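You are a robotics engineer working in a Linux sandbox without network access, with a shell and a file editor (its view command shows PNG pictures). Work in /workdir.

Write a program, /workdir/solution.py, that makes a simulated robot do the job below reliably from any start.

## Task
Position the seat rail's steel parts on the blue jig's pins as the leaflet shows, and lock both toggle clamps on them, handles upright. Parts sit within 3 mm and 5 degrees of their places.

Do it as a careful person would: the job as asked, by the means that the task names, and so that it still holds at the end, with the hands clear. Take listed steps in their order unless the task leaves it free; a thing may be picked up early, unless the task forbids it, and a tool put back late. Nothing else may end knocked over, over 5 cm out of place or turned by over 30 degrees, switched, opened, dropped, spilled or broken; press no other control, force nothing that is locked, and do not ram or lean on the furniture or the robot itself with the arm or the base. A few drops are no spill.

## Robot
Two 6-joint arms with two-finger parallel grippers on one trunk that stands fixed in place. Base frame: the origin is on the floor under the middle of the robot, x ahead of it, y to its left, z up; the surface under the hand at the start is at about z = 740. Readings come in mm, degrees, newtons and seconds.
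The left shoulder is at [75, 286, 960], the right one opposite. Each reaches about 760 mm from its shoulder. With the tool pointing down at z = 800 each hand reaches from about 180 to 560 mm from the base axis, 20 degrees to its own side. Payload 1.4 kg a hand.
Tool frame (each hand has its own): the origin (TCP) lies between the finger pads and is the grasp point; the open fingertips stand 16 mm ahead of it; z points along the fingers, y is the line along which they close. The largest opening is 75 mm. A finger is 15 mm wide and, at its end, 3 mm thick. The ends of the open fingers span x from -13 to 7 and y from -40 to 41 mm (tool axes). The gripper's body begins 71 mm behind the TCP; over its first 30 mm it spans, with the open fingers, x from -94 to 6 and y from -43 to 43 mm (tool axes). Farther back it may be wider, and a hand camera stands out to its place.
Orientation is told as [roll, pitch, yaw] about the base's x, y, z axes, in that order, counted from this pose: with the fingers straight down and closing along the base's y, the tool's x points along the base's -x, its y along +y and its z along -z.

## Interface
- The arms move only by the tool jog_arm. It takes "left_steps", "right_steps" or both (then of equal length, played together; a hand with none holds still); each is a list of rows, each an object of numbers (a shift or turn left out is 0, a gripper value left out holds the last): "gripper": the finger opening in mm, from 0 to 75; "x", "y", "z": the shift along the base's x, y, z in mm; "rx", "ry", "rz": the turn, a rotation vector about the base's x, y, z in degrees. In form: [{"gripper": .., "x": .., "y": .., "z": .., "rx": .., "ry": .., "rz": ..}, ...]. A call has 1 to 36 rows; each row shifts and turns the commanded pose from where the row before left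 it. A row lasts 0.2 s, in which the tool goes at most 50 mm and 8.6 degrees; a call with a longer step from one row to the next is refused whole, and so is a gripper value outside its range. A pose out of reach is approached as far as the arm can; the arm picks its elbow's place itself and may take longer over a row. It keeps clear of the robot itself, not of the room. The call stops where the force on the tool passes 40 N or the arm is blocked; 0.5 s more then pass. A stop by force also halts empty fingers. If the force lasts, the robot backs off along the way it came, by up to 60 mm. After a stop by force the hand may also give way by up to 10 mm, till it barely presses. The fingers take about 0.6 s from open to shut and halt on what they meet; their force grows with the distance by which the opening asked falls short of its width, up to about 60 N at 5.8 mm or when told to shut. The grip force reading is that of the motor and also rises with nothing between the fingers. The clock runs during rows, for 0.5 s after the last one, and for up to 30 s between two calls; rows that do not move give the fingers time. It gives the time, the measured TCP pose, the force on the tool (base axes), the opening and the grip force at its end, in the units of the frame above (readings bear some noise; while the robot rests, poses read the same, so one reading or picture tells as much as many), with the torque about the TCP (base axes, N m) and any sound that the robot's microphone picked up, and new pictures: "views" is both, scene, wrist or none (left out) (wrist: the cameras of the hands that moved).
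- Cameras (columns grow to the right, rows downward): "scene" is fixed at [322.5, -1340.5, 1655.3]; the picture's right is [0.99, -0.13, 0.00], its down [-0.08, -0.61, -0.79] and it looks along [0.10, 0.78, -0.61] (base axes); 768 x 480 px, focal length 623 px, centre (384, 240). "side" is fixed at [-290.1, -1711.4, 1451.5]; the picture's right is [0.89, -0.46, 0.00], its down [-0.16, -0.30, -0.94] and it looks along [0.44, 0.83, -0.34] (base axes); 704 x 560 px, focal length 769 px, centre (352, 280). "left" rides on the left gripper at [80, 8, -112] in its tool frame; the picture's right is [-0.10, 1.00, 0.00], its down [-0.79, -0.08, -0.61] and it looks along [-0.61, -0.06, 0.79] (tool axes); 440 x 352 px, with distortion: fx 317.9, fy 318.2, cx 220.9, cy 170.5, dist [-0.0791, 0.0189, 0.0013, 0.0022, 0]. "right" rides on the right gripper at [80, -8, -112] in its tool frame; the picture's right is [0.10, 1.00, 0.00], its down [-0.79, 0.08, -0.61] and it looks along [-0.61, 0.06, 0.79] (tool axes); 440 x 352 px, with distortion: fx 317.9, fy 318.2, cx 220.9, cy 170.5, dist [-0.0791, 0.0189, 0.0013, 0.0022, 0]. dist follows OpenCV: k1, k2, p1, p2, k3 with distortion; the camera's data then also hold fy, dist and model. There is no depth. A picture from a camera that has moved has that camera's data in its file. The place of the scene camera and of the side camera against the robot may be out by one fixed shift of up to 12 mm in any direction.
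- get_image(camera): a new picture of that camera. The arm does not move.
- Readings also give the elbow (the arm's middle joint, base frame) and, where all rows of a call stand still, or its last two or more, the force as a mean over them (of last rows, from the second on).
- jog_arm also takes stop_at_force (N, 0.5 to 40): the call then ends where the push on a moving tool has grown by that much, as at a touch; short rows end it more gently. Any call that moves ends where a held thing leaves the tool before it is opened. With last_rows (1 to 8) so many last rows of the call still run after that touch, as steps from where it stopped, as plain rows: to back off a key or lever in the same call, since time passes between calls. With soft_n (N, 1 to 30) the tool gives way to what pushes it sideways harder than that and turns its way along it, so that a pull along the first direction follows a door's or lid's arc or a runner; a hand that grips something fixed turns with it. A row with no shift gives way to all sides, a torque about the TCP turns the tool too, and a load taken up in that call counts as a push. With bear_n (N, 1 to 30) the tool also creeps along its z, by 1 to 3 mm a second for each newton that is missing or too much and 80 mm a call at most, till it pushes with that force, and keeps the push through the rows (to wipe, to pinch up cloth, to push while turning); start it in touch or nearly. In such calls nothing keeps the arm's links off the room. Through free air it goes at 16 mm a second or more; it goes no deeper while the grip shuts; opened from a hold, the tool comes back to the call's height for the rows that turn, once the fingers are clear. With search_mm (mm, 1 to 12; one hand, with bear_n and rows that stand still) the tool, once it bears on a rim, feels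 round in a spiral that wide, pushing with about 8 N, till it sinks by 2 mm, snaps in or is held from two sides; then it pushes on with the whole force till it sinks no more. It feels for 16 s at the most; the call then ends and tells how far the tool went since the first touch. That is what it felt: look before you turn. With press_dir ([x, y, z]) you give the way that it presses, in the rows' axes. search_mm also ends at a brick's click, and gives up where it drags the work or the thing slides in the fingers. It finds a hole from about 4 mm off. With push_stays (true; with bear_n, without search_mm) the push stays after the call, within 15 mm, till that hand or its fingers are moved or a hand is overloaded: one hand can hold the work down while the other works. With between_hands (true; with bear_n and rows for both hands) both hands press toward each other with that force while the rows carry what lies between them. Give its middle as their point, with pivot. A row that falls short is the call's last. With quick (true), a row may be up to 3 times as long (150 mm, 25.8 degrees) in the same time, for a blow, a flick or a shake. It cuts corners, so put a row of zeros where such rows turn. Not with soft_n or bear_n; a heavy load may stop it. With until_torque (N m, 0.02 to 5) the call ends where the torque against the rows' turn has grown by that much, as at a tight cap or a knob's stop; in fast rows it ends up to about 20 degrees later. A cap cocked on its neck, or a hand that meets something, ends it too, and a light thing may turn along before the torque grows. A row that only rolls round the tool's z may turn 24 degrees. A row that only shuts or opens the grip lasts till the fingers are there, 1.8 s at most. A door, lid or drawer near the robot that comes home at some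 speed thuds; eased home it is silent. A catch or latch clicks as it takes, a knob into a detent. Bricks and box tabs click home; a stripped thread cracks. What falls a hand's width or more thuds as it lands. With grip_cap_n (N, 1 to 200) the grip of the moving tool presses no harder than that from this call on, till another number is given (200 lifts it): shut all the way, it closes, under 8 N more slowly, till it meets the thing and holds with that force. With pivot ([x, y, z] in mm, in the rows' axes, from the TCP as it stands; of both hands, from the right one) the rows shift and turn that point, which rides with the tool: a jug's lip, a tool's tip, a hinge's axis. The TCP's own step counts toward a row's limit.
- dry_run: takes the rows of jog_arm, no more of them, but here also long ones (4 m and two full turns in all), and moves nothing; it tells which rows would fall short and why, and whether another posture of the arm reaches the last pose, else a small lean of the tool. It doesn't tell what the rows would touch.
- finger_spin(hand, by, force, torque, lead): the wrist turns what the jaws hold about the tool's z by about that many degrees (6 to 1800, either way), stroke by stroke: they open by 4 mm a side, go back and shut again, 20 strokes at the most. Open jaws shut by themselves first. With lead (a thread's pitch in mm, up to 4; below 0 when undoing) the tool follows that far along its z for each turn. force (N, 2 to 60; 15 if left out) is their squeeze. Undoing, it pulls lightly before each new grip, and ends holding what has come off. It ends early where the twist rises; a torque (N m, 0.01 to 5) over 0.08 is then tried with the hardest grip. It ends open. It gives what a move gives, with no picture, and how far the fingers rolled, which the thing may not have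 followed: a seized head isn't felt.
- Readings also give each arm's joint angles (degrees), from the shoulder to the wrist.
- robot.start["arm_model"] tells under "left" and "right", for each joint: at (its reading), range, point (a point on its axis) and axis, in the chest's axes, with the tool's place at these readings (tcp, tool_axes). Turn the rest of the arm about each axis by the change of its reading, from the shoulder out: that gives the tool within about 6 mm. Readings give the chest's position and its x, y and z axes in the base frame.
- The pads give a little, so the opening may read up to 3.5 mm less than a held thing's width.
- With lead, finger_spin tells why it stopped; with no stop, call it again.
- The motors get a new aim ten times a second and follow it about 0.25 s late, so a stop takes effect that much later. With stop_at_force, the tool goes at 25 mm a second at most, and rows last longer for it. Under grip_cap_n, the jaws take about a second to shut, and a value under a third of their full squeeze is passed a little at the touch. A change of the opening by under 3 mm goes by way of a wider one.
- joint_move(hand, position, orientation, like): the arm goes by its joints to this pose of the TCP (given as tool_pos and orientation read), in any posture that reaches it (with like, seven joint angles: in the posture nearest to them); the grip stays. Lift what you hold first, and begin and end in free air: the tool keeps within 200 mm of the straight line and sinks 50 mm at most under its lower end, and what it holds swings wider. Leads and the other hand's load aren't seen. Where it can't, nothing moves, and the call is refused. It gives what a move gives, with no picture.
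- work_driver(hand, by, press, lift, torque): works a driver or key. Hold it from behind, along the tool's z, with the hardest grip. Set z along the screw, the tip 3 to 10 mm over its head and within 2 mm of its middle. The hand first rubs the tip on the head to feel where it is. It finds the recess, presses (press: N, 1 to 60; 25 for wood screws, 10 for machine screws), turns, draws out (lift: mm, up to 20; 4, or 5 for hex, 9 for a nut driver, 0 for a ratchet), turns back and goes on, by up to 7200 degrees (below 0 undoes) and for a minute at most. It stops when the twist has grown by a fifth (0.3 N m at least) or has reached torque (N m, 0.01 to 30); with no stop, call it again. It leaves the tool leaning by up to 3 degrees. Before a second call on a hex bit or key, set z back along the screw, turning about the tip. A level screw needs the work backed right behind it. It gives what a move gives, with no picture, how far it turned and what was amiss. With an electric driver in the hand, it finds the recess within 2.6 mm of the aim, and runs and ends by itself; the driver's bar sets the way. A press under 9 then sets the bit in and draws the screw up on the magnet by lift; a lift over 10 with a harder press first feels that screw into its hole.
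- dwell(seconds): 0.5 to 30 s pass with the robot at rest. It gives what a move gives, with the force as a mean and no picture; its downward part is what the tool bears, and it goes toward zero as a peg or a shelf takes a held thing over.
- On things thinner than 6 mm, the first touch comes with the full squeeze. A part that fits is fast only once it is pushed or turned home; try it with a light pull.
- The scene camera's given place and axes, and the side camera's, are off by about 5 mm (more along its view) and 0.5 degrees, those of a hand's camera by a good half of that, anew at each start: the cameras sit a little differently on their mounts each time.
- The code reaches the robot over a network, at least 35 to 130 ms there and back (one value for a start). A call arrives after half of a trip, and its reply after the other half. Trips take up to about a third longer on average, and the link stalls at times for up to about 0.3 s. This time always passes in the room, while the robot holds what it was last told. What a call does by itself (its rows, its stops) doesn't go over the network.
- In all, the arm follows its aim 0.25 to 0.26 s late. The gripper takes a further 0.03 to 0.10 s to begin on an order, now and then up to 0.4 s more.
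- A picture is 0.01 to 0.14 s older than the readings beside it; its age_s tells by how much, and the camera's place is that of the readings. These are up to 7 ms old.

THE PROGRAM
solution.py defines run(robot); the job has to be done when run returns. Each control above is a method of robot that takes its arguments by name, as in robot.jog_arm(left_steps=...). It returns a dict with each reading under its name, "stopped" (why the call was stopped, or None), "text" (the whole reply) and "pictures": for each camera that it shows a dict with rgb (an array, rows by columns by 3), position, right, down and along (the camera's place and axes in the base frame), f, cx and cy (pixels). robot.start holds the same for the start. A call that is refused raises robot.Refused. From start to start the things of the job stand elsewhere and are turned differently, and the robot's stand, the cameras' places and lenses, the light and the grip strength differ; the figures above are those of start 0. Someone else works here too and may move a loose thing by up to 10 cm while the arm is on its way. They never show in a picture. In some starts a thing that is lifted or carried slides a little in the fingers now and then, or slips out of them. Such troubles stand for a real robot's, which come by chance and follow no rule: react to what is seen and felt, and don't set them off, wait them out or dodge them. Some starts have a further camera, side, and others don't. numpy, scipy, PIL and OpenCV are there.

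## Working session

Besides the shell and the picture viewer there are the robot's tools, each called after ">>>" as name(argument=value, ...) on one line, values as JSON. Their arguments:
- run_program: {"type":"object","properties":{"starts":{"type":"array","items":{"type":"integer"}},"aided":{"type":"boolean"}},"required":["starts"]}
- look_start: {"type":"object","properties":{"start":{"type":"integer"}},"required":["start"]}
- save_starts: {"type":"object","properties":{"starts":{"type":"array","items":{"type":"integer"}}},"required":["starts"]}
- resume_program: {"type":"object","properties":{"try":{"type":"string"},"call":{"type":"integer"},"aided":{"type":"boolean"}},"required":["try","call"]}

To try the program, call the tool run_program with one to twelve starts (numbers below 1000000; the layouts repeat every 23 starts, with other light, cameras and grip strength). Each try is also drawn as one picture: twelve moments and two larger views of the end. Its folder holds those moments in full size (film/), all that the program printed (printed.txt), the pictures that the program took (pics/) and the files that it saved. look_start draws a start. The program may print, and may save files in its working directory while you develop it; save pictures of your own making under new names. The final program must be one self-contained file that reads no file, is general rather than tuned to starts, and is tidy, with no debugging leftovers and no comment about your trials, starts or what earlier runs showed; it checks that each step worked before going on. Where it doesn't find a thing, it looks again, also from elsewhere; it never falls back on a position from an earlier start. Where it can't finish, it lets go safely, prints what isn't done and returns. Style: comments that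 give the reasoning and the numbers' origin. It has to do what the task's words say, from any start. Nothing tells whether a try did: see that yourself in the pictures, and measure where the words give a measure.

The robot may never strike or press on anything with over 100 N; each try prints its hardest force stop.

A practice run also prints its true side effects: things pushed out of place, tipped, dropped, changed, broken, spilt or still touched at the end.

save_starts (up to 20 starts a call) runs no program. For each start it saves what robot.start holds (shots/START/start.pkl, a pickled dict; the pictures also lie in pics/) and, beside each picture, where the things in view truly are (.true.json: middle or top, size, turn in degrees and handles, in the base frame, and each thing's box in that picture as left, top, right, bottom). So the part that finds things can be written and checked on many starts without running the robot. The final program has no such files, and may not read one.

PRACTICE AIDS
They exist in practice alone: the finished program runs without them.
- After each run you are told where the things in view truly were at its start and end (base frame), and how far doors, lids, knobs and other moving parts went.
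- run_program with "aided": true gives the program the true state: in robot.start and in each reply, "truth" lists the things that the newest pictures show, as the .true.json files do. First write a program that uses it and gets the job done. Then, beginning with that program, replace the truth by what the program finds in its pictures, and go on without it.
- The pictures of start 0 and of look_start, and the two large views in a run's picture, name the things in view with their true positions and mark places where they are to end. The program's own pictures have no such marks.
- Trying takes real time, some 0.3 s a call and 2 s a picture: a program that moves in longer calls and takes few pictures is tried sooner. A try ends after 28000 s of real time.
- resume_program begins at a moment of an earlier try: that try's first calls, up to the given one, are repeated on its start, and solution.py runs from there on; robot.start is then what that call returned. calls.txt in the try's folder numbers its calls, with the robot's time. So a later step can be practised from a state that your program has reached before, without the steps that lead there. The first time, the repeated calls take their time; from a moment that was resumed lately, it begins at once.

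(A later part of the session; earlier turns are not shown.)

```bash
cd /workdir; cat src/p1* src/p2*
```

```text
"""Load the seat rail's steel parts on the blue jig's pins and lock both toggle clamps.

The arms are soft and truly lie up to 6 degrees from where they are read, while a
hole has to meet its pin within 3 mm. So everything is done by sight:

* Wire models of the fingers, the jig and the parts are fitted to the edges in the
  pictures, and one Kalman filter turns these fits into the places of the things and
  the errors of the arms and cameras.
* For each part a grip is chosen that is within reach and clear both where the part
  lies and on its pins. Where there is none, the part is first set down elsewhere.
* Every step is checked in a new picture before the next one begins.

Units are mm and degrees; a pose is a 4 x 4 matrix.
"""
import contextlib
import functools
import itertools
import math
from typing import NamedTuple

import cv2
import numpy as np
from scipy.sparse.csgraph import dijkstra
from scipy.spatial import ConvexHull
from scipy.spatial.distance import cdist

TABLE_Z = 740.0  # from the robot's data sheet; the filter takes up the last millimetres
HANDS = ("right", "left")
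SIDE = {"right": 1.0, "left": -1.0}  # the left arm is the mirror image of the right one
RANDOM = np.random.default_rng(0)
UP = np.array([0.0, 0.0, 1.0])


# ---------------------------------------------------------------------------- poses

def rx(angle):
    c, s = math.cos(math.radians(angle)), math.sin(math.radians(angle))
    return np.array([[1, 0, 0], [0, c, -s], [0, s, c]])


def ry(angle):
    c, s = math.cos(math.radians(angle)), math.sin(math.radians(angle))
    return np.array([[c, 0, s], [0, 1, 0], [-s, 0, c]])


def rz(angle):
    c, s = math.cos(math.radians(angle)), math.sin(math.radians(angle))
    return np.array([[c, -s, 0], [s, c, 0], [0, 0, 1]])


def pose(R=None, p=(0, 0, 0)):
    T = np.eye(4)
    T[:3, 3] = p
    if R is not None:
        T[:3, :3] = R
    return T


def shift(x=0.0, y=0.0, z=0.0):
    return pose(None, (x, y, z))


def lying(x, y, yaw):
    """The pose of a thing that lies on the table."""
    return pose(rz(yaw), (x, y, TABLE_Z))


def inv(T):
    return pose(T[:3, :3].T, -T[:3, :3].T @ T[:3, 3])


def carry(T, points):
    return points @ T[:3, :3].T + T[:3, 3]


def twist(v):
    """The pose for a shift and a rotation vector."""
    return pose(cv2.Rodrigues(np.radians(np.array(v[3:6], float)))[0], v[:3])


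def untwist(T):
    """The shift and the rotation vector of a pose that is turned by well under 180 degrees."""
    axis = np.array([T[2, 1] - T[1, 2], T[0, 2] - T[2, 0], T[1, 0] - T[0, 1]]) / 2
    sine = np.linalg.norm(axis)
    angle = math.degrees(math.atan2(sine, (np.trace(T[:3, :3]) - 1) / 2))
    return np.concatenate([T[:3, 3], axis * (angle / sine if sine > 1e-12 else 0.0)])


def unit(v):
    return v / (np.linalg.norm(v, axis=-1, keepdims=True) + 1e-12)


def apart(A, B):
    return np.linalg.norm(A[:3, 3] - B[:3, 3])


# ------------------------------------------------------------------------ kinematics
# The link sizes and joint ranges are those of the robot's arm model, written in closed
# form: joint 1 swings the arm's plane, joints 2 to 4 bend in it, 5 and 6 tilt and roll.

DOWN = np.diag([-1.0, 1.0, -1.0])  # the tool's axes at orientation [0, 0, 0]
UPPER_ARM, FOREARM, FOREARM_BEND, WRIST = 264.0, 252.24, 13.76, 74.0
WRIST_TO_TCP = np.array([44.0, 0.0, 166.3])
# The ranges, less 3 degrees for the friction that a command has to overcome. The elbow
# is straight at 13.8 degrees, where a small step of the tool would need a large one of it.
JOINT_MIN = np.array([-120.0, -60.0, 27.0, -85.0, 15.0, -114.0])
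JOINT_MAX = np.array([120.0, 115.0, 165.0, 85.0, 165.0, 114.0])


def arm_points(hand, q):
    """Shoulder, elbow, end of the forearm and wrist centre."""
    angles = np.radians([90.0, q[1], q[1] + q[2] - FOREARM_BEND, q[1] + q[2] + q[3]])
    lengths = np.array([20.0, UPPER_ARM, FOREARM, WRIST])
    out, up = np.cumsum(lengths * np.sin(angles)), np.cumsum(lengths * np.cos(angles))
    swing = math.radians(SIDE[hand] * q[0])
    return np.array([60 + out * math.cos(swing), out * math.sin(swing) - 300 * SIDE[hand], 960 + up]).T


def forward(hand, q):
    s = SIDE[hand]
    R = rz(s * q[0]) @ ry(q[1] + q[2] + q[3] - 180) @ rx(s * (90 - q[4])) @ DOWN @ rz(s * q[5])
    return pose(R, arm_points(hand, q)[3] + R @ WRIST_TO_TCP)


def inverse(hand, T):
    """The joint angles (elbow up) for a pose or an array of poses; the arm is stretched out where it is too far."""
    s = SIDE[hand]
    x, y, z = (T[..., :3, 3] - T[..., :3, :3] @ WRIST_TO_TCP - (60, -300 * s, 960)).T
    span, (Rx, Ry, Rz) = np.hypot(x, y), (T[..., :3, :3] @ DOWN).T
    sideways = [(x * axis[1] - y * axis[0]) / span for axis in (Rx, Ry, Rz)]  # out of the arm's plane
    tilt, roll = np.arctan2(-sideways[2], np.hypot(*sideways[:2])), np.arctan2(*sideways[:2])
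    bend = np.arctan2((x * Rz[0] + y * Rz[1]) / span, Rz[2]) + np.pi
    out, up = span - 20 - WRIST * np.sin(bend), z - WRIST * np.cos(bend)
    fold = np.arccos(np.clip((out ** 2 + up ** 2 - UPPER_ARM ** 2 - FOREARM ** 2) / (2 * UPPER_ARM * FOREARM), -1, 1))
    shoulder = np.arctan2(out, up) - np.arctan2(FOREARM * np.sin(fold), UPPER_ARM + FOREARM * np.cos(fold))
    q = np.degrees([s * np.arctan2(y, x), shoulder, fold, bend - shoulder - fold, -s * tilt, -s * roll]).T
    return q + (0, 0, FOREARM_BEND, -FOREARM_BEND, 90, 0)


def levers(q):
    """Measures of how far out the arm's weight hangs from joints 2 to 5."""
    upper, fore, wrist, tilt = np.sin(np.radians([q[1], q[1] + q[2] - FOREARM_BEND, q[1] + q[2] + q[3], q[4] - 90]))
    return np.array([upper + 0.6 * fore + 0.2 * wrist, fore + 0.4 * wrist, wrist, tilt])


def leeway(q):
    """How far the joints are from the nearest end of their ranges; below 0 out of reach."""
    return np.minimum(q - JOINT_MIN, JOINT_MAX - q).min(-1)


def read_joints(reply, hand):
    """Joint angles from the tool's pose, which is read more finely than they are."""
    roll, pitch, yaw = reply[hand + "_orientation"]
    return inverse(hand, pose(rz(yaw) @ ry(pitch) @ rx(roll) @ DOWN, reply[hand + "_tool_pos"]))


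# ---------------------------------------------------------------------------- shapes

SHEET = 1.6  # thickness of the steel


def box(x0, x1, y0, y1, z0, z1):
    return np.array(list(itertools.product((x0, x1), (y0, y1), (z0, z1))), float)


def lathe(y, profile, sides=12):
    """An upright round body on the y axis, from (radius, height) pairs."""
    a = np.arange(sides) * 2 * np.pi / sides
    return np.vstack([np.c_[r * np.cos(a), y + r * np.sin(a), np.full(sides, z)] for r, z in profile])


def slab(half_x, outline):
    """A body that is a (y, z) outline drawn out along x."""
    return np.array([[x, y, z] for x in (-half_x, half_x) for y, z in outline], float)


def ear(y0, y1, half_x, z0, z1, cut):
    """An upright plate across the rail, with its top corners cut off."""
    outline = ((half_x, z0), (half_x, z1 - cut), (half_x - cut, z1))
    return np.array([[s * x, y, z] for y in (y0, y1) for s in (-1, 1) for x, z in outline], float)


def hat(y0, y1, web, foot, brim=None):
    """A sheet folded along y: a level web, two sloping walls and, with a brim, two flanges.

    web and foot are (outer half width, height of the underside) at the two ends of a wall.
    """
    (x0, z0), (x1, z1) = web, foot
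    ends = ((x0, z0 + SHEET), (x1, z1)) if z1 > z0 else ((x0, z0), (x1, z1 + (SHEET if brim else 0)))
    wall = np.array([[x - d, y, z] for x, z in ends for d in (0, SHEET) for y in (y0, y1)])
    flange = [box(x1 - SHEET, brim, y0, y1, z1, z1 + SHEET)] if brim else []
    return [box(-x0, x0, y0, y1, z0, z0 + SHEET)] + both_sides([wall] + flange)


def rim(centre, radius, normal=(0, 0, 1)):
    """The outline of a hole, in a face that looks along z or y."""
    a = np.arange(17) * np.pi / 8
    second = np.cross(normal, (1, 0, 0))
    return centre + radius * (np.outer(np.cos(a), (1, 0, 0)) + np.outer(np.sin(a), second)), np.array(normal, float)


def both_ends(solids):
    return solids + [V * (1, -1, 1) for V in solids]


def both_sides(solids):
    return solids + [V * (-1, 1, 1) for V in solids]


class Body:
    """A union of convex solids, each given by its corners."""

    def __init__(self, solids):
        self.solids = solids
        self.hulls = [ConvexHull(V) for V in solids]
        faces = [h.equations[np.unique(h.equations.round(4), axis=0, return_index=True)[1]] for h in self.hulls]
        self.planes = np.vstack(faces).astype(np.float32)
        self.starts = np.cumsum([0] + [len(f) for f in faces[:-1]])
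        corners = np.vstack(solids)
        self.low, self.high = corners.min(0), corners.max(0)
        self.middle, self.radius = (self.low + self.high) / 2, np.linalg.norm(self.high - self.low) / 2

    def distance(self, points):
        """At most the distance of each point from the body; below 0 inside it."""
        heights = self.planes[:, :3] @ points.T.astype(np.float32) + self.planes[:, 3:]
        return np.min([h.max(0) for h in np.split(heights, self.starts[1:])], axis=0)

    def hides(self, eye, points):
        """Whether the body lies between the eye and each point."""
        rays = points - eye
        length = np.linalg.norm(rays, axis=1, keepdims=True)
        rate = (rays / length).astype(np.float32) @ self.planes[:, :3].T
        rate[np.abs(rate) < 1e-7] = 1e-7
        t = -(self.planes[:, :3] @ eye + self.planes[:, 3] + 0.05).astype(np.float32) / rate
        enter = np.maximum.reduceat(np.where(rate < 0, t, 0), self.starts, axis=1)
        leave = np.minimum.reduceat(np.where(rate > 0, t, 1e6), self.starts, axis=1)
        return ((enter < leave) & (enter < length - 0.6)).any(1)

    def skin(self, step):
        """Points on the surface, about one step apart."""
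        points = list(self.solids)
        for V, hull in zip(self.solids, self.hulls):
            for corners in V[hull.simplices]:
                n = int(np.linalg.norm(corners - np.roll(corners, 1, 0), axis=1).max() / step * 2) + 1
                weights = [(i, j, n - i - j) for i in range(n + 1) for j in range(n + 1 - i)]
                points.append(np.array(weights) @ corners / n)
        points = np.vstack(points)
        return points[np.unique(np.rint(points / step), axis=0, return_index=True)[1]]


class Wire:
    """Sample points along the edges that a body shows in a picture."""

    ROUND, SHARP, DRAWN = range(3)  # seen only as an outline; a fold; a hole or a mark

    def __init__(self, body, curves, step):
        edges = [(a, b, n, n, self.DRAWN) for V, n in curves for a, b in zip(V, V[1:])]
        for V, hull in zip(body.solids, body.hulls):
            normals = hull.equations[:, :3]
            for face, (corners, neighbours) in enumerate(zip(V[hull.simplices], hull.neighbors)):
                for k, other in enumerate(neighbours):
                    flatness = normals[face] @ normals[other]
                    if other > face and flatness < 0.999:
                        edges.append((corners[k - 1], corners[k - 2], normals[face], normals[other],
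                                      self.ROUND if flatness > 0.8 else self.SHARP))
        a, b, n1, n2, sort = map(np.array, zip(*edges))
        length = np.linalg.norm(b - a, axis=1)
        count = np.ceil(length / step).astype(int)
        k = np.repeat(np.arange(len(a)), count)
        along = np.concatenate([(np.arange(c) + 0.5) / c for c in count])
        points, ways = a[k] + along[:, None] * (b - a)[k], unit(b - a)[k]
        # Where two solids join flush, half or all of a small circle round the edge is metal.
        metal = sum(body.distance(points + 0.2 * (math.cos(t) * n1[k] + math.sin(t) * np.cross(ways, n1[k]))) < 0
                    for t in (np.arange(8) + 0.5) * np.pi / 4)
        real = (sort[k] != self.SHARP) | ((metal != 4) & (metal < 7))
        self.points, self.ways, self.n1, self.n2, self.sort, self.span = (
            v[real] for v in (points, ways, n1[k], n2[k], sort[k], (length / count)[k]))
        # A hole's outline is seen halfway through the sheet; whether it shows is tested on the face.
        self.probes = self.points + self.n1 * (self.sort == self.DRAWN)[:, None] * SHEET / 2
```

```bash
cd /workdir; cat src/p4* src/p5*
```

```text
# ---------------------------------------------------------------------------- vision

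class View:
    """One picture: its lens, its edges and colours, and a mask of what the robot hides."""

    def __init__(self, camera, picture):
        self.camera, self.rgb = camera, picture["rgb"]
        self.focal = np.array([picture["f"], picture.get("fy", picture["f"])])
        self.centre = np.array([picture["cx"], picture["cy"]])
        self.dist = np.array(picture.get("dist", np.zeros(5)), float)
        self.size = np.array(self.rgb.shape[1::-1])
        self.mask = np.zeros(self.rgb.shape[:2], np.uint8)
        # In logarithms, brightness, greenness and redness don't depend on exposure or colour cast.
        smooth = cv2.GaussianBlur(self.rgb.astype(np.float32), (0, 0), 0.6)
        r, g, b = cv2.split(np.log(smooth + 3 + 0.2 * float(np.median(smooth))))
        self.tones = cv2.merge([(r + g + b) / 3, 2 * g - r - b, 1.2 * (r - b)])
        self.edge_maps = {}

    def project(self, points):
        """Pixels for points in the camera's frame."""
        depth, (k1, k2, p1, p2, _) = np.maximum(points[..., 2], 5.0), self.dist
        x, y = points[..., 0] / depth, points[..., 1] / depth
        r2 = np.minimum(x * x + y * y, 2.0)
        scale = 1 + r2 * (k1 + k2 * r2) + 2 * (p2 * x + p1 * y)
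        return np.stack([(x * scale + p2 * r2) * self.focal[0] + self.centre[0], (y * scale + p1 * r2) * self.focal[1] + self.centre[1]], -1)

    def rays(self, pixels):
        K = np.array([[self.focal[0], 0, self.centre[0]], [0, self.focal[1], self.centre[1]], [0, 0, 1]])
        x = cv2.undistortPoints(np.array(pixels, float).reshape(-1, 1, 2), K, self.dist).reshape(-1, 2)
        return np.c_[x, np.ones(len(x))]

    def sample(self, image, pixels):
        """An image's values at pixels; 0 outside it."""
        x, y = (np.floor(pixels[..., i] + 0.5).astype(int) for i in (0, 1))
        return image.take(y * self.size[0] + x, mode="clip") * ((x >= 0) & (x < self.size[0]) & (y >= 0) & (y < self.size[1]))

    def shows(self, points):
        """Whether points in the camera's frame fall on the free part of the picture."""
        return (self.sample(self.mask == 0, self.project(points))) & (points[..., 2] > 20)

    def outline(self, body, T, margin):
        """The pixels that a body at T covers, widened by a margin."""
        image = np.zeros_like(self.mask)
        for V in body.solids:
            V = carry(T, V)
            # Points between the corners cut the solid off in front of the lens and follow its distortion.
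            V = np.vstack([V + (np.roll(V, k, 0) - V) * t for k in (1, 2, 4) for t in np.linspace(0, 1, 9)])
            pixels = np.clip(self.project(V[V[:, 2] > 20]), -5000, 5000)
            if len(pixels) > 2:
                cv2.fillConvexPoly(image, cv2.convexHull(np.rint(pixels).astype(np.int32)), 1)
        return cv2.dilate(image, np.ones((2 * margin + 1,) * 2, np.uint8))

    def cover(self, cloud):
        """Mask balls in the camera's frame."""
        cloud = cloud[cloud[:, 2] > cloud[:, 3] + 20]
        for (u, v), radius in zip(self.project(cloud[:, :3]), self.focal[0] * (cloud[:, 3] + 8) / cloud[:, 2]):
            cv2.circle(self.mask, (int(u), int(v)), int(radius), 1, -1)

    def colours(self, table):
        """Maps (0 to 1) of the things' colours, told apart from the greener half of these pixels of the table."""
        tones = self.tones[tuple(np.rint(table).astype(int).clip(0, self.size - 1).T[::-1])]
        light, green, red = cv2.split(self.tones - np.median(tones[tones[:, 1] >= np.median(tones[:, 1])], axis=0))
        # Each threshold lies between the values measured on the table and on the thing.
        grey, yellow, dark = ((v / width).clip(0, 1) for v, width in ((-green - 0.12, 0.06), (red - 0.35, 0.15), (-light - 0.2, 0.2)))
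        return {"steel": grey * (1 - yellow), "dark": np.maximum(grey, 0.6 * dark) * (1 - yellow), "yellow": yellow,
                "blue": grey * ((-red - 0.07) / 0.05).clip(0, 1), "white": grey * ((light - 0.3) / 0.1).clip(0, 1),
                "bare": (1 - grey) * (1 - yellow)}

    def edge_support(self, pixels, normals, blur):
        """How much of an edge across each normal lies near each pixel, less what is usual around it."""
        if blur not in self.edge_maps:
            gx, gy = (cv2.Sobel(self.tones, cv2.CV_32F, *order) / 8 for order in ((1, 0), (0, 1)))
            xx, xy, yy = (sum(cv2.split(product)) for product in (gx * gx, gx * gy, gy * gy))
            steep = [np.sqrt(np.abs(math.cos(a) ** 2 * xx + math.sin(2 * a) * xy + math.sin(a) ** 2 * yy))
                     for a in np.arange(12) * np.pi / 12]
            maps = []
            for k in range(12):
                edge = np.maximum(steep[k] - 1.5 * steep[k - 6] - 0.005, 0) * (self.mask == 0)
                edge = cv2.GaussianBlur(edge / (edge + 0.04), (0, 0), blur)
                maps.append(np.pad((edge - 0.7 * cv2.blur(edge, (21, 21))) * (self.mask == 0), 1))
            self.edge_maps[blur] = np.array(maps)
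        k = np.rint(np.arctan2(normals[..., 1], normals[..., 0]) * 12 / np.pi).astype(int) % 12
        x, y = (np.clip(pixels[..., i] + 1.5, 0, self.size[i] + 1).astype(int) for i in (0, 1))
        return self.edge_maps[blur][k, y, x]

    def nearest_edges(self, pixels, normals, reach):
        """The distance along each normal to the best edge within reach, and its clearness (0 to 1)."""
        steps = np.arange(-reach - 1, reach + 1.1, 0.5)
        line = pixels[:, None] + steps[:, None] * normals[:, None]
        beside = normals[:, None, ::-1] * (1.2, -1.2)
        tones = sum(cv2.remap(self.tones, (line + s * beside).astype(np.float32), None, cv2.INTER_CUBIC,
                              borderMode=cv2.BORDER_REPLICATE) for s in (-1, 0, 1))
        slope = np.linalg.norm(tones[:, 2:] - tones[:, :-2], axis=2) / 3 * self.sample(self.mask == 0, line[:, 1:-1])
        before, at, after, steps = slope[:, :-2], slope[:, 1:-1], slope[:, 2:], steps[2:-2]
        peak = (at >= before) & (at > after) & (before > 0) & (after > 0) & (at > 0.012)
        merit = peak * at / (at + 0.06) * np.exp(-0.5 * (steps / (0.8 * reach)) ** 2)
        best = np.arange(len(merit)), merit.argmax(1)
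        before, at, after = before[best], at[best], after[best]
        offset = steps[best[1]] + 0.25 * (before - after) / np.minimum(before - 2 * at + after, -1e-6)
        return offset * peak[best], at ** 2 / (at ** 2 + 0.04 ** 2) * peak[best]


class Trace:
    """The samples of a thing's wire that a view shows when the thing is at T in the camera's frame."""

    def __init__(self, view, kind, T, blockers=()):
        wire, points = kind.wire, carry(T, kind.wire.points)
        to_eye = unit(inv(T)[:3, 3] - wire.points)
        a, b = (to_eye * wire.n1).sum(1), (to_eye * wire.n2).sum(1)
        facing = np.where(wire.sort == Wire.ROUND, a * b < 0, np.maximum(a, b) > 0.03)
        k = np.flatnonzero(facing & view.shows(points))
        span = wire.span[k] * np.linalg.norm(view.project(points[k] + wire.ways[k] @ T[:3, :3].T) - view.project(points[k]), axis=1)
        thin = max(1, int(2.5 / span.mean())) if len(k) else 1
        k, span = k[::thin], span[::thin] * thin
        self.share = thin * len(k) / max(facing.sum(), 1)  # how much of it isn't hidden by other things
        for body, S in [(kind.body, T), *blockers]:
            if len(k):
                clear = ~body.hides(inv(S)[:3, 3], carry(inv(S) @ T, wire.probes[k]))
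                k, span, self.share = k[clear], span[clear], self.share * (1 if S is T else clear.mean())
        self.view, self.points, self.ways = view, wire.points[k], wire.ways[k]
        # An outline or a hole counts fully for each 4 pixels; a fold is rounded and often faint.
        self.weight = np.minimum(span / 4, 1) * np.where((a * b < 0)[k] | (wire.sort[k] == Wire.DRAWN), 1.0, 0.35)

    def at(self, T):
        """Pixels, edge normals, and how the pixels move with a twist of the thing."""
        P = carry(T, self.points)
        pixels = self.view.project(P)
        normals = unit(self.view.project(P + 0.1 * self.ways @ T[:3, :3].T) - pixels)[:, ::-1] * (-1, 1)
        G = np.concatenate([np.broadcast_to(np.eye(2), (len(P), 2, 2)), -P[:, :2, None] / P[:, 2:, None]], axis=2)
        G = (G * self.view.focal[:, None] / P[:, 2:, None]) @ T[:3, :3]
        return pixels, normals, np.concatenate([G, np.radians(np.cross(self.points[:, None], G))], axis=2)


class Fit:
    """A wire drawn onto the picture's edges, from a start pose and against a prior (pose, covariance)."""

    def __init__(self, view, kind, start, prior, covariance, blockers=()):
        self.pose, self.score, self.quality, self.surprise, self.share, self.good = start, 0.0, 0.0, 0.0, 0.0, False
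        stiffness = np.linalg.inv(covariance)
        for reaches in ((4, 3, 3), (2, 2, 1.5)):
            trace = Trace(view, kind, self.pose, blockers)
            if trace.weight.sum() < 4:
                return
            for reach in reaches:
                pixels, normals, motion = trace.at(self.pose)
                offset, clearness = view.nearest_edges(pixels, normals, reach)
                J = np.einsum("ni,nij->nj", normals, motion)
                # An edge is placed to half a pixel; ones far off the wire belong to something else.
                weight = trace.weight * clearness / (1 + (offset / (0.3 * reach)) ** 2) ** 2 / 0.5 ** 2
                self.information = J.T @ (J * weight[:, None])
                pull = J.T @ (weight * offset) - stiffness @ untwist(inv(prior) @ self.pose)
                self.pose = self.pose @ twist(np.linalg.solve(self.information + stiffness, pull))
        error = untwist(inv(prior) @ self.pose)
        self.surprise, self.share = error @ stiffness @ error, trace.share
        hits = clearness * np.exp(-0.5 * (offset / 0.7) ** 2)
        self.quality = trace.weight @ hits / trace.weight.sum()
        if kind in (CHANNEL, PANEL):
            # Slid along itself, a long part still meets its long edges; only its ends and holes tell.
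            crosswise = trace.weight * unit(J[:, :3])[:, 1] ** 2
            self.quality = min(self.quality, 0.15 + (crosswise @ hits + 2 * self.quality) / (crosswise.sum() + 2))
        self.score = self.quality * trace.weight.sum()
        # True fits have edges along 55 to 85 % of the wire, false ones along less than 45 %.
        self.good = self.quality > 0.45 and self.surprise < 40


def match(view, kind, T, covariance, blockers=()):
    """The best fit of a thing within the uncertainty of its pose T in the camera; None if it is out of view."""
    trace = Trace(view, kind, T, blockers)
    if trace.weight.sum() < 6:
        return None
    few = slice(None, None, len(trace.weight) // 250 + 1)
    pixels, normals, motion, weight = (v[few] for v in (*trace.at(T), trace.weight))
    # Search along the independent ways in which the uncertainty moves the wire in the picture.
    root = np.linalg.cholesky(covariance)
    squares, ways = np.linalg.eigh(np.einsum("nij,nik->jk", motion @ root, motion @ root) / len(pixels))
    spread, ways = np.sqrt(np.maximum(squares, 1e-9)), root @ ways
    moves = (motion @ ways).reshape(-1, 6).T.astype(np.float32)
    tries = RANDOM.normal(0, 1.2, (int(np.clip(6 * np.prod(np.maximum(2 * spread, 1)), 40, 6000)), 6)) * (spread > 0.7)
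    tries[0] = 0
    for blur, stride in ((2.0, 3.0), (2.0, 2.0), (1.0, 1.2), (1.0, 0.7)):
        moved = pixels.astype(np.float32) + (tries.astype(np.float32) @ moves).reshape(len(tries), -1, 2)
        merit = view.edge_support(moved, normals, blur) @ weight / weight.sum() - 0.002 * (tries ** 2).sum(1)
        leaders, tries = [], tries[np.argsort(-merit)[:300]]
        while len(tries) and len(leaders) < 10:
            leaders.append(tries[0])
            tries = tries[np.linalg.norm((tries - tries[0]) * spread, axis=1) > 3]
        tries = np.repeat(leaders, 40, axis=0) + RANDOM.normal(0, 1, (40 * len(leaders), 6)) * np.minimum(stride / spread, 0.5)
        tries[::40] = leaders
    starts = [T @ twist(ways @ z) for z in leaders[:2]] + ([T] if spread.max() < 6 else [])
    return max((Fit(view, kind, start, T, covariance, blockers) for start in starts), key=lambda fit: fit.score - 0.3 * fit.surprise)


def propose(view, C, kind, marked, bare):
    """Poses on the table where a kind covers its colour and has bare table round it. C is the camera's pose."""
    _, blobs = cv2.connectedComponents((marked > 0.5).astype(np.uint8))
    rows, columns = np.nonzero(blobs)
    if len(rows) < 10:
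        return []
    size = np.bincount(blobs.ravel())[blobs[rows, columns]]
    chance = np.where(size < 8, 1e-9, size ** -0.6)  # a small blob gets its share of the seeds too
    rays = view.rays(np.c_[columns, rows][RANDOM.choice(len(rows), 2000, p=chance / chance.sum())]) @ C[:3, :3].T
    middle = kind.marks.mean(0) * (1, 1, 0)
    spots = C[:3, 3] + rays * (TABLE_Z + kind.marks[:, 2].mean() - C[2, 3]) / np.minimum(rays[:, 2:], -0.05)
    tries, points = np.c_[spots[:, :2], RANDOM.uniform(0, 360, len(spots))], np.vstack([kind.marks, kind.fringe]) - middle
    flat, period, reach = points[:, 0] + 1j * points[:, 1], 360 / len(kind.turns), kind.body.radius
    for stride in (1.0, 0.5, 0.25, 0.12):
        laid = (tries[:, :1] + 1j * tries[:, 1:2]) + flat * np.exp(1j * np.radians(tries[:, 2:]))
        pixels = view.project(carry(inv(C), np.stack([laid.real, laid.imag, np.broadcast_to(points[:, 2] + TABLE_Z, laid.shape)], 2)))
        merit = view.sample(marked, pixels[:, :len(kind.marks)]).mean(1) * view.sample(bare, pixels[:, len(kind.marks):]).mean(1)
        leaders = []
        while len(leaders) < 16 and merit.max() > 0.1:
            best = tries[merit.argmax()]
            leaders.append((best, merit.max()))
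            turn = np.abs((tries[:, 2] - best[2] + period / 2) % period - period / 2)
            merit[(np.linalg.norm(tries[:, :2] - best[:2], axis=1) < 0.5 * reach) & (turn < 30)] = 0
        if not leaders:
            return []
        noise = RANDOM.normal(0, stride, (40 * len(leaders), 3)) * (0.15 * reach, 0.15 * reach, 12)
        noise[::40] = 0
        tries = np.repeat([best for best, _ in leaders], 40, axis=0) + noise
    return [lying(*best) @ shift(*-middle) for best, merit in leaders if merit > max(0.3, 0.65 * leaders[0][1])]


class Fingers:
    """The outlines of the fingers that the hand camera sees, as a thing to be fitted."""

    body = Body([box(0, 1, 0, 1, -300, -299)])  # the outlines are never hidden

    def __init__(self, hand, gap):
        tip = [(6.7, 2.4, 15), (6.4, 4.25, 6), (6.2, 6.0, -3), (6.0, 7.55, -10)]
        curves = []
        for side, flank, far in ((-1, (12.0, 17.3, 21.85), (-49.7, 2.2, -30)), (1, (12.25, 17.7, 22.15), (-51.8, 3.1, -30))):
            lines = [tip + [(6.26 + 0.028 * z, y, z) for y, z in zip(flank, (-20, -32, -42))],
                     [(6.7, 0.8, 16.2), (6.7, 1.8, 16.2)], [(-7.75, -0.44, 15), far]]
            if side < 0:  # this finger carries the rack
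                lines += [[(7, -8, -61.75), (7, -27, -61.75)], [(7, -32.5, -61), (7, -32.5, -69)]]
            else:
                lines += [[(-1, 23.5, -60.3), (-25, 23.5, -60.3)]]
            curves += [((np.array(line) + (0, gap / 2, 0)) * (1, side * SIDE[hand], 1), np.array([1.0, 0, 0])) for line in lines]
        self.wire = Wire(self.body, curves, 1.2)


# ---------------------------------------------------------------------------- belief

class Thing:
    """A thing of the job. Its pose is that of its parent (the room, a hand or the jig), then
    its pivot, then an uncertain twist, then the rest."""

    def __init__(self, kind):
        self.kind, self.parent, self.pivot, self.rest = kind, None, np.eye(4), np.eye(4)
        self.known = False  # found, and not missed since
        self.sightings = 0  # plain views of it since it was found
        self.grip = self.origin = None  # how and where it was last taken
        self.tried = []  # the hands and grips that were tried on it where it lies
        self.fit = None  # its good fit in the newest picture, if there was one


class Belief:
    """A Kalman filter over the errors of the arms and cameras and the poses of the things."""

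    # An arm's errors: the zeros of its joints, their yield to gravity, and a twist each at the
    # shoulder and the tool. Usual values (for the right arm) and spreads are from calibrating
    # both arms on the jig; the spreads have room to spare.
    ARM_USUAL = np.r_[[0.0] * 6, 0.4, 0.15, 0.6, -0.55, 0, -0.3, -3.4, -0.12, -1.14, 0, 0.5, 0.5, -2.3, 0.14, -0.25, 0.3]
    ARM_SPREAD = np.r_[1, 1, 1, 3, 3, 3, [0.3] * 4, 10, 4, 3, 0.25, 0.25, 0.05, [1.0] * 3, [0.2] * 3]
    BACKLASH = 0.08  # of joint 1, which no weight holds to one side
    # What this model leaves; it is a new error after some 25 degrees of travel.
    DRIFT, DRIFT_TRAVEL = np.array([0.6, 0.6, 0.6, 0.15, 0.15, 0.15]), 25.0
    HAND_CAMERA = np.array([2.5, 2.5, 3.0, 0.3, 0.3, 0.3])
    ROOM_CAMERA = np.array([9.0, 9.0, 10.0, 0.5, 0.5, 0.5])

    def __init__(self, joints):
        self.x, self.P, self.slots = np.zeros(0), np.zeros((0, 0)), {}
        self.q, self.mounts, self.play = dict(joints), dict(MOUNT), dict.fromkeys(HANDS, 0.0)
        for hand in HANDS:
            self.renew((hand, "arm"), self.ARM_SPREAD)
            self.renew((hand, "drift"), self.DRIFT)
            self.renew((hand, "camera"), self.HAND_CAMERA)

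    def renew(self, key, sigmas):
        """Forget all about one block of unknowns."""
        if key not in self.slots:
            self.slots[key] = np.arange(len(sigmas)) + len(self.x)
            self.x, self.P = np.pad(self.x, (0, len(sigmas))), np.pad(self.P, (0, len(sigmas)))
        k = self.slots[key]
        self.x[k], self.P[k], self.P[:, k] = 0, 0, 0
        self.P[k, k] = np.square(sigmas)

    def loosen(self, key, sigmas):
        self.P[self.slots[key], self.slots[key]] += np.square(sigmas)

    def put(self, thing, T, sigmas, parent=None, pivot=None):
        """Begin anew with a thing at T in its parent's frame."""
        thing.parent, thing.pivot, thing.known = parent, T if pivot is None else pivot, True
        thing.rest = inv(thing.pivot) @ T
        self.renew(thing, sigmas)

    def add_camera(self, camera, picture):
        U, _, Vt = np.linalg.svd(np.c_[picture["right"], picture["down"], picture["along"]])
        self.mounts[camera] = pose(U @ Vt, picture["position"])
        self.renew((camera, "camera"), self.ROOM_CAMERA)

    def moved(self, hand, q):
        k, kept = self.slots[hand, "drift"], math.exp(-np.linalg.norm(q - self.q[hand]) / self.DRIFT_TRAVEL)
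        self.play[hand] = np.clip(self.play[hand] + q[0] - self.q[hand][0], -self.BACKLASH, self.BACKLASH)
        self.q[hand] = q
        self.x[k] *= kept
        self.P[k] *= kept
        self.P[:, k] *= kept
        self.loosen((hand, "drift"), self.DRIFT * math.sqrt(1 - kept ** 2))

    def tool(self, hand, q=None):
        """Where the fingers truly are when the motors read q."""
        q, e = self.q[hand] if q is None else q, self.ARM_USUAL + self.x[self.slots[hand, "arm"]]
        true = q + e[:6] + np.concatenate([[-self.play[hand]], e[6:10] * (levers(q) - (1.2, 1, 0.2, 0)), [0]])
        s = SIDE[hand]
        mirror, shoulder = np.array([1, s, 1, s, 1, s]), shift(60, -300 * s, 960)
        return (shoulder @ twist(e[10:16] * mirror) @ inv(shoulder) @ forward(hand, true)
                @ twist(e[16:] * mirror + self.x[self.slots[hand, "drift"]]))

    def joints(self, hand, T):
        """What the motors have to read for the fingers to be at T truly."""
        wanted = inverse(hand, T)
        q = wanted - self.x[self.slots[hand, "arm"][:6]]
        for _ in range(2 if leeway(q) > -8 else 0):
            q = q + wanted - inverse(hand, self.tool(hand, q))
        return q

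    def camera(self, name):
        mount = self.mounts[name] @ twist(self.x[self.slots[name, "camera"]])
        return self.tool(name) @ mount if name in HANDS else mount

    def place(self, thing):
        """The pose in the room of a thing, or of a hand by its name."""
        if thing is None or thing in HANDS:
            return np.eye(4) if thing is None else self.tool(thing)
        return self.place(thing.parent) @ thing.pivot @ twist(self.x[self.slots[thing]]) @ thing.rest

    def unknowns(self, thing):
        if thing is None or thing in HANDS:
            return [] if thing is None else [(thing, "arm"), (thing, "drift")]
        return [thing] + self.unknowns(thing.parent)

    def seen_from(self, camera, thing):
        """A thing's pose in a camera's frame, and how it twists with each unknown."""
        ends = [set(self.unknowns(camera if camera in HANDS else None)), set(self.unknowns(thing))]
        T, J = inv(self.camera(camera)) @ self.place(thing), np.zeros((6, len(self.x)))
        for key in (ends[0] ^ ends[1]) | {(camera, "camera")}:
            for i in self.slots[key]:
                self.x[i] += 0.01
                J[:, i] = untwist(inv(self.camera(camera) @ T) @ self.place(thing)) / 0.01
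                self.x[i] -= 0.01
        return T, J

    def sight(self, view, thing, kind, blockers=(), doubt=None):
        """Fit a thing about where it is believed to be, or within a further doubt; None if it is out of view."""
        T, J = self.seen_from(view.camera, thing)
        # A fit is never better than the wire model: 0.2 mm across the view, 0.3 % of the distance along it.
        line = T[:3, :3].T @ carry(T, kind.wire.points.mean(0))
        floor = np.diag([0.2] * 3 + [0.1] * 3) ** 2
        floor[:3, :3] += np.outer(line, line) * 0.003 ** 2
        extra = 0 if doubt is None else J[:, self.slots[thing]] * np.square(doubt) @ J[:, self.slots[thing]].T
        fit = match(view, kind, T, J @ self.P @ J.T + floor + extra, blockers)
        if fit is not None:
            fit.floor, fit.doubt = floor, doubt
        return fit

    def learn(self, camera, thing, fit):
        """The filter's update from a fit."""
        if fit.doubt is not None:
            self.loosen(thing, fit.doubt)
        T, J = self.seen_from(camera, thing)
        S, error = J @ self.P @ J.T + fit.floor, untwist(inv(T) @ fit.pose)
        gain = self.P @ J.T @ np.linalg.inv(S)
        self.x += gain @ error
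        if np.abs(error[3:]).max() > 1:  # so large a step isn't linear; make up for it
            aim = fit.pose @ twist(-fit.floor @ np.linalg.solve(S, error))
            T, J = self.seen_from(camera, thing)
            S = J @ self.P @ J.T + fit.floor
            gain = self.P @ J.T @ np.linalg.inv(S)
            self.x += gain @ untwist(inv(T) @ aim)
        self.P -= gain @ (S - np.linalg.inv(np.linalg.inv(S) + fit.information)) @ gain.T
        self.P = (self.P + self.P.T) / 2
```

```bash
cd /workdir; cat src/p6* src/p7*
```

```text
# ---------------------------------------------------------------------------- motion

FIRM = 200  # as a limit for the grip, in newtons: none


class Setback(Exception):
    """A step didn't work out; it may when tried again."""


class Slip(Setback):
    """The robot felt a part leave its fingers."""


class Arm:
    """Drives one arm by its joints, in the angles that its motors read."""

    # A moving joint trails its command by this much, and joints 2 to 5 by more with the weight
    # that their gears bear (measured by going to and fro in many postures).
    FRICTION, GEARING = np.array([0.38, 0.43, 0.43, 0.6, 0.63, 0.73]), np.array([0.85, 0.5, 0.25, 0])
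    # Fading swings, from well over the friction to well under it, in two rows each.
    SWINGS = (np.linspace(1.35, 0.5, 8) * (-1) ** np.arange(8)).repeat(2)[:, None]
    SAG = np.array([0, -0.25, -0.05, -0.08, 0, 0])  # what a command usually needs on top of the joints' goal
    STIFFNESS = np.array([80, 80, 80, 10, 10, 10])  # N m per radian, from how far the joints yield to a part's weight

    def __init__(self, robot, hand):
        self.robot, self.hand = robot, hand
        self.on_move = lambda hand, q: None
        self.note(robot.start)
        self.sag = self.SAG.copy()
        self.aim = self.q + self.sag  # the command, which the rows add to
        self.load = None  # the weight in the fingers, and its centre in the tool frame

    def note(self, reply):
        self.q, self.gap = read_joints(reply, self.hand), reply[self.hand + "_finger_gap"]
        self.angles = [float(angle) for angle in reply[self.hand + "_joint angles"]]
        self.on_move(self.hand, self.q)

    def anchor(self):
        """Make sure that the robot's command is the aim: rows only add to it, and it may have dropped some."""
        T = forward(self.hand, self.aim)
        R = T[:3, :3] @ DOWN
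        angles = np.degrees([math.atan2(R[2, 1], R[2, 2]), -math.asin(R[2, 0]), math.atan2(R[1, 0], R[0, 0])])
        with contextlib.suppress(self.robot.Refused):  # the next steps still go by what is measured
            self.note(self.robot.joint_move(hand=self.hand, position=T[:3, 3].tolist(), orientation=angles.tolist(), like=self.angles))

    def friction(self, q):
        return self.FRICTION + np.pad(self.GEARING * np.abs(levers(q)), 1)

    def bias(self, q):
        """What a command needs on top of q to hold the arm there, with its load."""
        if self.load is None:
            return self.sag
        weight, centre = self.load
        heights = np.array([carry(forward(self.hand, q + step), centre)[2] for step in np.eye(7, 6) * np.degrees(0.01)])
        torques = weight * (heights[:6] - heights[6]) / 0.01 / 1000
        return self.sag + np.degrees(torques / self.STIFFNESS)

    def play(self, aims, gap=None, **options):
        """Send joint commands as rows, cut to the longest step that a row may take."""
        path = [self.aim]
        for aim in aims:
            step = untwist(inv(forward(self.hand, path[-1])) @ forward(self.hand, aim))
            pieces = int(max(np.linalg.norm(step[:3]) / 46, np.linalg.norm(step[3:]) / 8)) + 1
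            path.extend(np.linspace(path[-1], aim, pieces + 1)[1:])
        for first in range(0, len(path) - 1, 36):
            piece, rows = path[first:first + 37], []
            for A, B in itertools.pairwise(forward(self.hand, q) for q in piece):
                values = np.r_[B[:3, 3] - A[:3, 3], untwist(B @ inv(A))[3:]]
                rows.append(dict(zip(("x", "y", "z", "rx", "ry", "rz"), map(float, values))))
            if gap is not None:
                rows[0]["gripper"] = float(gap)
            try:
                reply = self.robot.jog_arm(**{self.hand + "_steps": rows}, **options)
            except self.robot.Refused as refusal:
                raise Setback(str(refusal)) from refusal
            self.note(reply)
            self.aim = piece[-1]
            if reply["stopped"] or "out of reach" in reply["text"]:  # the robot has dropped the rest of its command
                self.aim = self.q + self.bias(self.q)
                self.anchor()
                if reply["stopped"]:
                    raise (Slip if "left the tool" in reply["stopped"] else Setback)(reply["stopped"])
                break

    def glide(self, path, gap=None):
        """Go through waypoints (joints, speed), easing in and out of each leg and leading each joint by its friction."""
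        aims, q = [], self.q
        for goal, speed in path:
            poses = [forward(self.hand, q + (goal - q) * i / 4) for i in range(5)]
            steps = np.array([untwist(inv(A) @ B) for A, B in zip(poses, poses[1:])])
            # Full speed is 36 mm or 6.5 degrees a row; faster, the soft arm swings past its goal.
            length = 4 * max(np.linalg.norm(steps[:, :3], axis=1).max() / 36, np.linalg.norm(steps[:, 3:], axis=1).max() / 6.5) / speed
            count = math.ceil(length + min(3.0, 2.5 * math.sqrt(length)))
            pace = np.minimum(np.minimum(np.arange(count), np.arange(count)[::-1]) + 1, 4)
            way = np.clip((goal - q) / 0.3, -1, 1)
            leg = [at + self.bias(at) + way * self.friction(at) for at in q + np.outer(np.cumsum(pace) / pace.sum(), goal - q)]
            if aims and len(aims) + len(leg) > 32:
                self.play(aims, gap)
                aims = []
            aims, q = aims + leg, goal
        self.play(aims + [aims[-1], aims[-1], q + self.bias(q)], gap)

    def nudge(self, goal, shake=False):
        """A small move. The command goes past the goal by the friction and returns to it, so no force is left.

        That is good to about 2 mm. Shaking works the friction out of the joints and is three times as exact."""
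        bias, friction = self.bias(goal), self.friction(goal)
        aims = self.q + np.outer((0.5, 1, 1), goal - self.q) + np.clip((goal - self.q) / 0.3, -1, 1) * friction
        # One joint swings against its neighbours, which keeps the tool within some 2 mm sideways.
        against = np.arange(6) == (2 if goal[2] > 45 else 3)
        swings = goal + self.SWINGS * np.where(against, -friction, friction) if shake else []
        self.play(np.array([*aims, *swings, goal]) + bias)

    def home_in(self, goal):
        """In free air, what is still amiss after shaking is the arm's sag in this posture."""
        self.nudge(goal, shake=True)
        self.sag = (self.sag + 0.3 * np.clip(goal - self.q, -1, 1)).clip(-0.7, 0.7)

    def grip(self, gap, force=FIRM):
        """Move the fingers with the arm slack, leaving any load to what it rests on."""
        self.load = None
        self.play([self.q + self.sag] * 5, gap, grip_cap_n=force)


# ------------------------------------------------------------------------------ room

class Place:
    """Where a part is to go: on the jig, with its pins' tips standing that far through it, or on the table."""

    def __init__(self, T, jig=None, through=0.0):
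        self.pose, self.jig, self.through = T, jig, through


class Room:
    """The things of the job: finds them, keeps track of them and tells how near an arm comes to them."""

    # The table in front of the robot's shelf, as far as the arms could reach.
    CELLS = np.array([(x, y, TABLE_Z) for x in range(170, 840, 20) for y in range(-760, 761, 20)])
    ZONE = Body([box(160, 850, -770, 770, TABLE_Z, TABLE_Z + 40)])
    NEAR = 500.0  # a hand's camera tells the small parts apart up to this distance
    SLID = np.array([4, 1.5, 4, 4, 8, 4])  # how far a part may slide in the fingers between two looks

    def __init__(self, robot, arms):
        self.robot, self.arms = robot, arms
        self.belief = Belief({hand: arm.q for hand, arm in arms.items()})
        self.jig, self.leaflet, self.clamps = Thing(JIG), Thing(LEAFLET), [Thing(CLAMP), Thing(CLAMP)]
        self.parts = [Thing(kind) for kind, places in STEPS for _ in places]
        self.unseen = np.ones(len(self.CELLS))  # how likely each cell is to hold a missing thing
        self.ground = np.zeros((2, 2))  # a rectangle that is sure to be table, as two corners in the jig's frame
        self.places = {kind: [Place(pose(rz(turn), (0, y, z)), self.jig, tip - z - kind.holes[0, 2]) for y, z, turn, tip in spots]
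                       for kind, spots in STEPS}
        self.loaded = {}  # each part that has been seen to sit on the jig, and its place
        self.jig_views = dict.fromkeys(HANDS, 0)
        self.lenses = {hand: View(hand, robot.start["pictures"][hand]) for hand in HANDS}  # for planning views
        for view in self.lenses.values():
            self.mask_hand(view)

    def place(self, thing):
        return self.belief.place(thing)

    def angle(self, clamp, axle):
        """How far a clamp's handle is from upright."""
        up = (inv(self.place(self.jig) @ axle) @ self.place(clamp))[:3, 2]
        return math.degrees(math.atan2(up[1], up[2]))

    def missing(self):
        return [thing for thing in [self.jig, self.leaflet] + self.parts if not thing.known]

    def held(self, hand):
        return next((part for part in self.parts if part.known and part.parent == hand), None)

    def lose(self, thing):
        """A thing isn't where it was. It was moved by 100 mm at most, or fell not much farther."""
        distance = np.linalg.norm(self.CELLS[:, :2] - self.place(thing)[:2, 3], axis=1)
        self.unseen = (self.unseen if self.missing() else 0) + 0.02 + np.exp(-0.5 * (distance / 90) ** 2)
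        thing.known, thing.parent, thing.sightings = False, None, 0

    def vacant(self, kind):
        return [place for place in self.places[kind] if place not in self.loaded.values()]

    def loose(self):
        return [part for part in self.parts if part.known and part.parent is None]

    def note_ground(self):
        """The jig is bolted square to the table, so the table spans at least the things on it."""
        for thing in [self.jig, self.leaflet] + self.loose():
            points = np.vstack([self.ground, carry(inv(self.place(self.jig)) @ self.place(thing), thing.kind.skin)[:, :2]])
            self.ground = np.array([points.min(0), points.max(0)])

    def solids(self, skip=()):
        """Each known obstacle's body and pose."""
        things = [self.jig, self.leaflet] + self.clamps + self.parts
        feet = [(CLAMP_FOOT, self.place(self.jig) @ axle) for axle in CLAMP_AXLES if self.jig.known]
        return [(thing.kind.body, self.place(thing)) for thing in things if thing.known and thing not in skip] + feet

    def arm_cloud(self, hand):
        return np.vstack([carry_balls(self.belief.tool(hand), hand_balls(self.arms[hand].gap)), link_balls(hand, self.arms[hand].q)])

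    def look(self, camera, doubts={}):
        """Take a picture and learn from it all that it shows. doubts: how far some things may be off."""
        picture = self.robot.get_image(camera=camera)["pictures"][camera]
        if camera not in self.belief.mounts:
            self.belief.add_camera(camera, picture)
        view = View(camera, picture)
        self.mask_robot(view)
        # The jig comes first: it tells the most about where the camera is.
        things = [self.jig] + self.parts + self.clamps + [self.leaflet]
        for thing in things:
            thing.fit = None
            if thing.known:
                self.track(view, thing, doubts.get(thing))
        if self.missing():
            self.search(view)
        if camera in HANDS and self.jig.fit:
            self.jig_views[camera] += self.jig.fit.share > 0.3
        return view

    def mask_hand(self, view):
        hand, belief, gap = view.camera, self.belief, self.arms[view.camera].gap
        if gap > 60 and not self.held(hand):  # the open fingers tell how the camera sits on the hand
            fit = belief.sight(view, hand, Fingers(hand, gap))
            if fit and fit.quality > 0.5:
                belief.learn(hand, hand, fit)
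        rack = box(-30, 8, -gap / 2 - 27, 33 - gap / 2, -70, -58) * (1, SIDE[hand], 1)
        gripper = Body([V for solid in FINGER for V in finger_pair(solid, gap)] + [rack, box(-94, 3, -60, 60, -101, -66)])
        view.mask |= view.outline(gripper, inv(belief.camera(hand)) @ belief.tool(hand), 3)
        view.mask[300:] = 1  # the gripper's body

    def mask_robot(self, view):
        camera, belief = view.camera, self.belief
        if camera in HANDS:
            self.mask_hand(view)
        C = inv(belief.camera(camera))
        view.mask |= view.outline(SHELF, C, 4)
        for hand in HANDS:
            cloud = link_balls(hand, belief.q[hand])[:12] if hand == camera else self.arm_cloud(hand)
            view.cover(carry_balls(C, cloud))
        view.edge_maps = {}

    def blockers(self, camera, thing):
        """The other bodies that may stand between a camera and a thing, in the camera's frame."""
        C = inv(self.belief.camera(camera))
        aim, found = carry(C @ self.place(thing), thing.kind.body.middle), []
        for body, T in self.solids(skip=[thing]):
            middle = carry(C @ T, body.middle)
            nearest = aim * np.clip(middle @ aim / (aim @ aim), 0, 1)
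            if np.linalg.norm(middle - nearest) < body.radius + thing.kind.body.radius:
                found.append((body, C @ T))
        return found

    def screened(self, hand, thing):
        """Whether other things, such as a clamp's handle, hide most of a thing from a hand's camera."""
        T = inv(self.belief.camera(hand)) @ self.place(thing)
        return thing.known and Trace(self.lenses[hand], thing.kind, T, self.blockers(hand, thing)).share < 0.5

    def track(self, view, thing, doubt):
        """Fit a known thing. A loose one that should be in plain view and isn't is lost."""
        belief, kind = self.belief, thing.kind
        points = carry(inv(belief.camera(view.camera)) @ self.place(thing), kind.skin)
        shown, distance = view.shows(points).mean(), np.linalg.norm(points.mean(0))
        if shown == 0 or (kind.body.radius * view.focal[0] / distance < 7):  # too small to be fitted
            return
        blockers = self.blockers(view.camera, thing)
        fit = belief.sight(view, thing, kind, blockers)
        loose = thing in self.parts and thing.parent is None
        if doubt is None and (loose or thing.parent == view.camera):
            doubt = kind.spread if loose else self.SLID
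        if doubt is not None:
            other = belief.sight(view, thing, kind, blockers, doubt)
            # The freer fit has to be clearly better, and not just by bringing more of the wire into view.
            if other and other.good and not (fit and fit.good and (other.score < 1.1 * fit.score + 2 or other.quality < 1.08 * fit.quality)):
                fit = other
        plain = bool(fit) and fit.share > 0.6 and distance < self.NEAR
        if fit and fit.good:
            belief.learn(view.camera, thing, fit)
            thing.fit, thing.sightings = fit, thing.sightings + plain
        elif loose and plain:
            self.lose(thing)

    def search(self, view):
        """Look for the missing things in what is left of a picture."""
        belief, camera = self.belief, view.camera
        cells = carry(inv(belief.camera(camera)), self.CELLS)
        if view.shows(cells).sum() < 20:
            return
        colours = view.colours(view.project(cells[view.shows(cells)]))
        # Big things first, so that their holes and corners aren't taken for small ones.
        for kinds in ([JIG], [LEAFLET], [CHANNEL, PANEL], [SEAT, BELT, BULKHEAD], [NUT]):
            if kinds[0].body.radius < 100 and not (camera in HANDS and self.jig.known):
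                break  # the room's camera is too far off to tell the small parts apart
            missing = {thing.kind: thing for thing in self.missing() if thing.kind in kinds}
            hidden = self.hidden(view) if missing else None
            finds = [find for thing in missing.values() for find in self.candidates(view, thing, colours, hidden)]
            taken = []
            for _, kind, T in sorted(finds, key=lambda find: -find[0]):
                thing = next((thing for thing in self.missing() if thing.kind is kind), None)
                if thing and all(kind.body.distance(carry(inv(T), spots)).min() > 0 for spots in taken):
                    belief.put(thing, T, kind.spread)
                    self.track(view, thing, None)
                    thing.known = thing.fit is not None
                taken.append(carry(T, kind.skin))
            if kinds == [JIG] and missing and self.jig.known:
                for clamp, axle in zip(self.clamps, CLAMP_AXLES):
                    belief.put(clamp, axle @ pose(rx(-CLAMP_OPEN)), [0.3, 0.3, 0.3, 2, 0.2, 0.2], parent=self.jig)
        self.rule_out(view, colours)

    def rule_out(self, view, colours):
        """Bare table holds no missing thing. A small spot on it that is too far off to be told is worth a visit."""
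        cells, hidden = carry(inv(self.belief.camera(view.camera)), self.CELLS), self.hidden(view)
        pixels, distance, shown = view.project(cells), np.linalg.norm(cells, axis=1), view.shows(cells)
        _, blobs, stats, _ = cv2.connectedComponentsWithStats(((colours["bare"] < 0.5) & ~hidden).astype(np.uint8))
        size = np.sqrt(stats[blobs, cv2.CC_STAT_AREA]) * (blobs > 0) * np.median(distance[shown]) / view.focal[0]
        spot, patch = (view.sample(cv2.dilate(area.astype(np.uint8), np.ones((11, 11), np.uint8)), pixels) > 0
                       for area in ((size > 10) & (size < 80), size >= 80))
        self.unseen *= np.select([~shown, spot & (distance > self.NEAR), spot | patch, view.sample(hidden, pixels)], [1, 8, 0.3, 0.7], 0.1)
        self.unseen = self.unseen.clip(1e-4, 30)

    def hidden(self, view):
        """The pixels that the robot and the known things take up."""
        C = inv(self.belief.camera(view.camera))
        return view.mask + sum(view.outline(body, C @ T, 2) for body, T in self.solids()) > 0

    def candidates(self, view, thing, colours, hidden):
        """Places in a picture where both the edges and the colours are those of a thing: (score, kind, pose)."""
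        belief, camera, kind = self.belief, view.camera, thing.kind
        C = belief.camera(camera)
        zone = view.outline(self.ZONE, inv(C), 0) if kind is not LEAFLET else 1
        marked, bare = np.where(hidden, 0.3, colours[kind.colour] * zone), np.where(hidden, 0.6, colours["bare"])
        finds = []
        for T in propose(view, C, kind, marked, bare):
            if (kind.body.radius < 100 and apart(T, C) > 1.1 * self.NEAR) or (kind is LEAFLET and T[:2, 0] @ T[:2, 3] < 0):
                continue  # too far to be told apart, or a leaflet that faces away from the robot
            belief.put(thing, T, kind.spread)
            fit = belief.sight(view, thing, kind, self.blockers(camera, thing))
            if fit and fit.good and kind is JIG:  # only its label tells its two ends apart
                belief.put(thing, C @ fit.pose @ pose(rz(180)), kind.spread)
                fit = max(fit, belief.sight(view, thing, kind) or fit, key=lambda fit: fit.score)
            thing.known = False
            if fit and fit.quality > 0.55 and fit.share > (0.7 if thing in self.parts else 0.4):
                inside, around = (view.project(carry(fit.pose, spots)) for spots in (kind.marks, kind.fringe))
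                if view.sample(marked, inside).mean() * view.sample(bare, around).mean() > 0.25:
                    found = C @ fit.pose
                    finds.append((fit.score * fit.quality, kind, lying(*found[:2, 3], math.degrees(math.atan2(found[1, 0], found[0, 0])))))
        return finds
```

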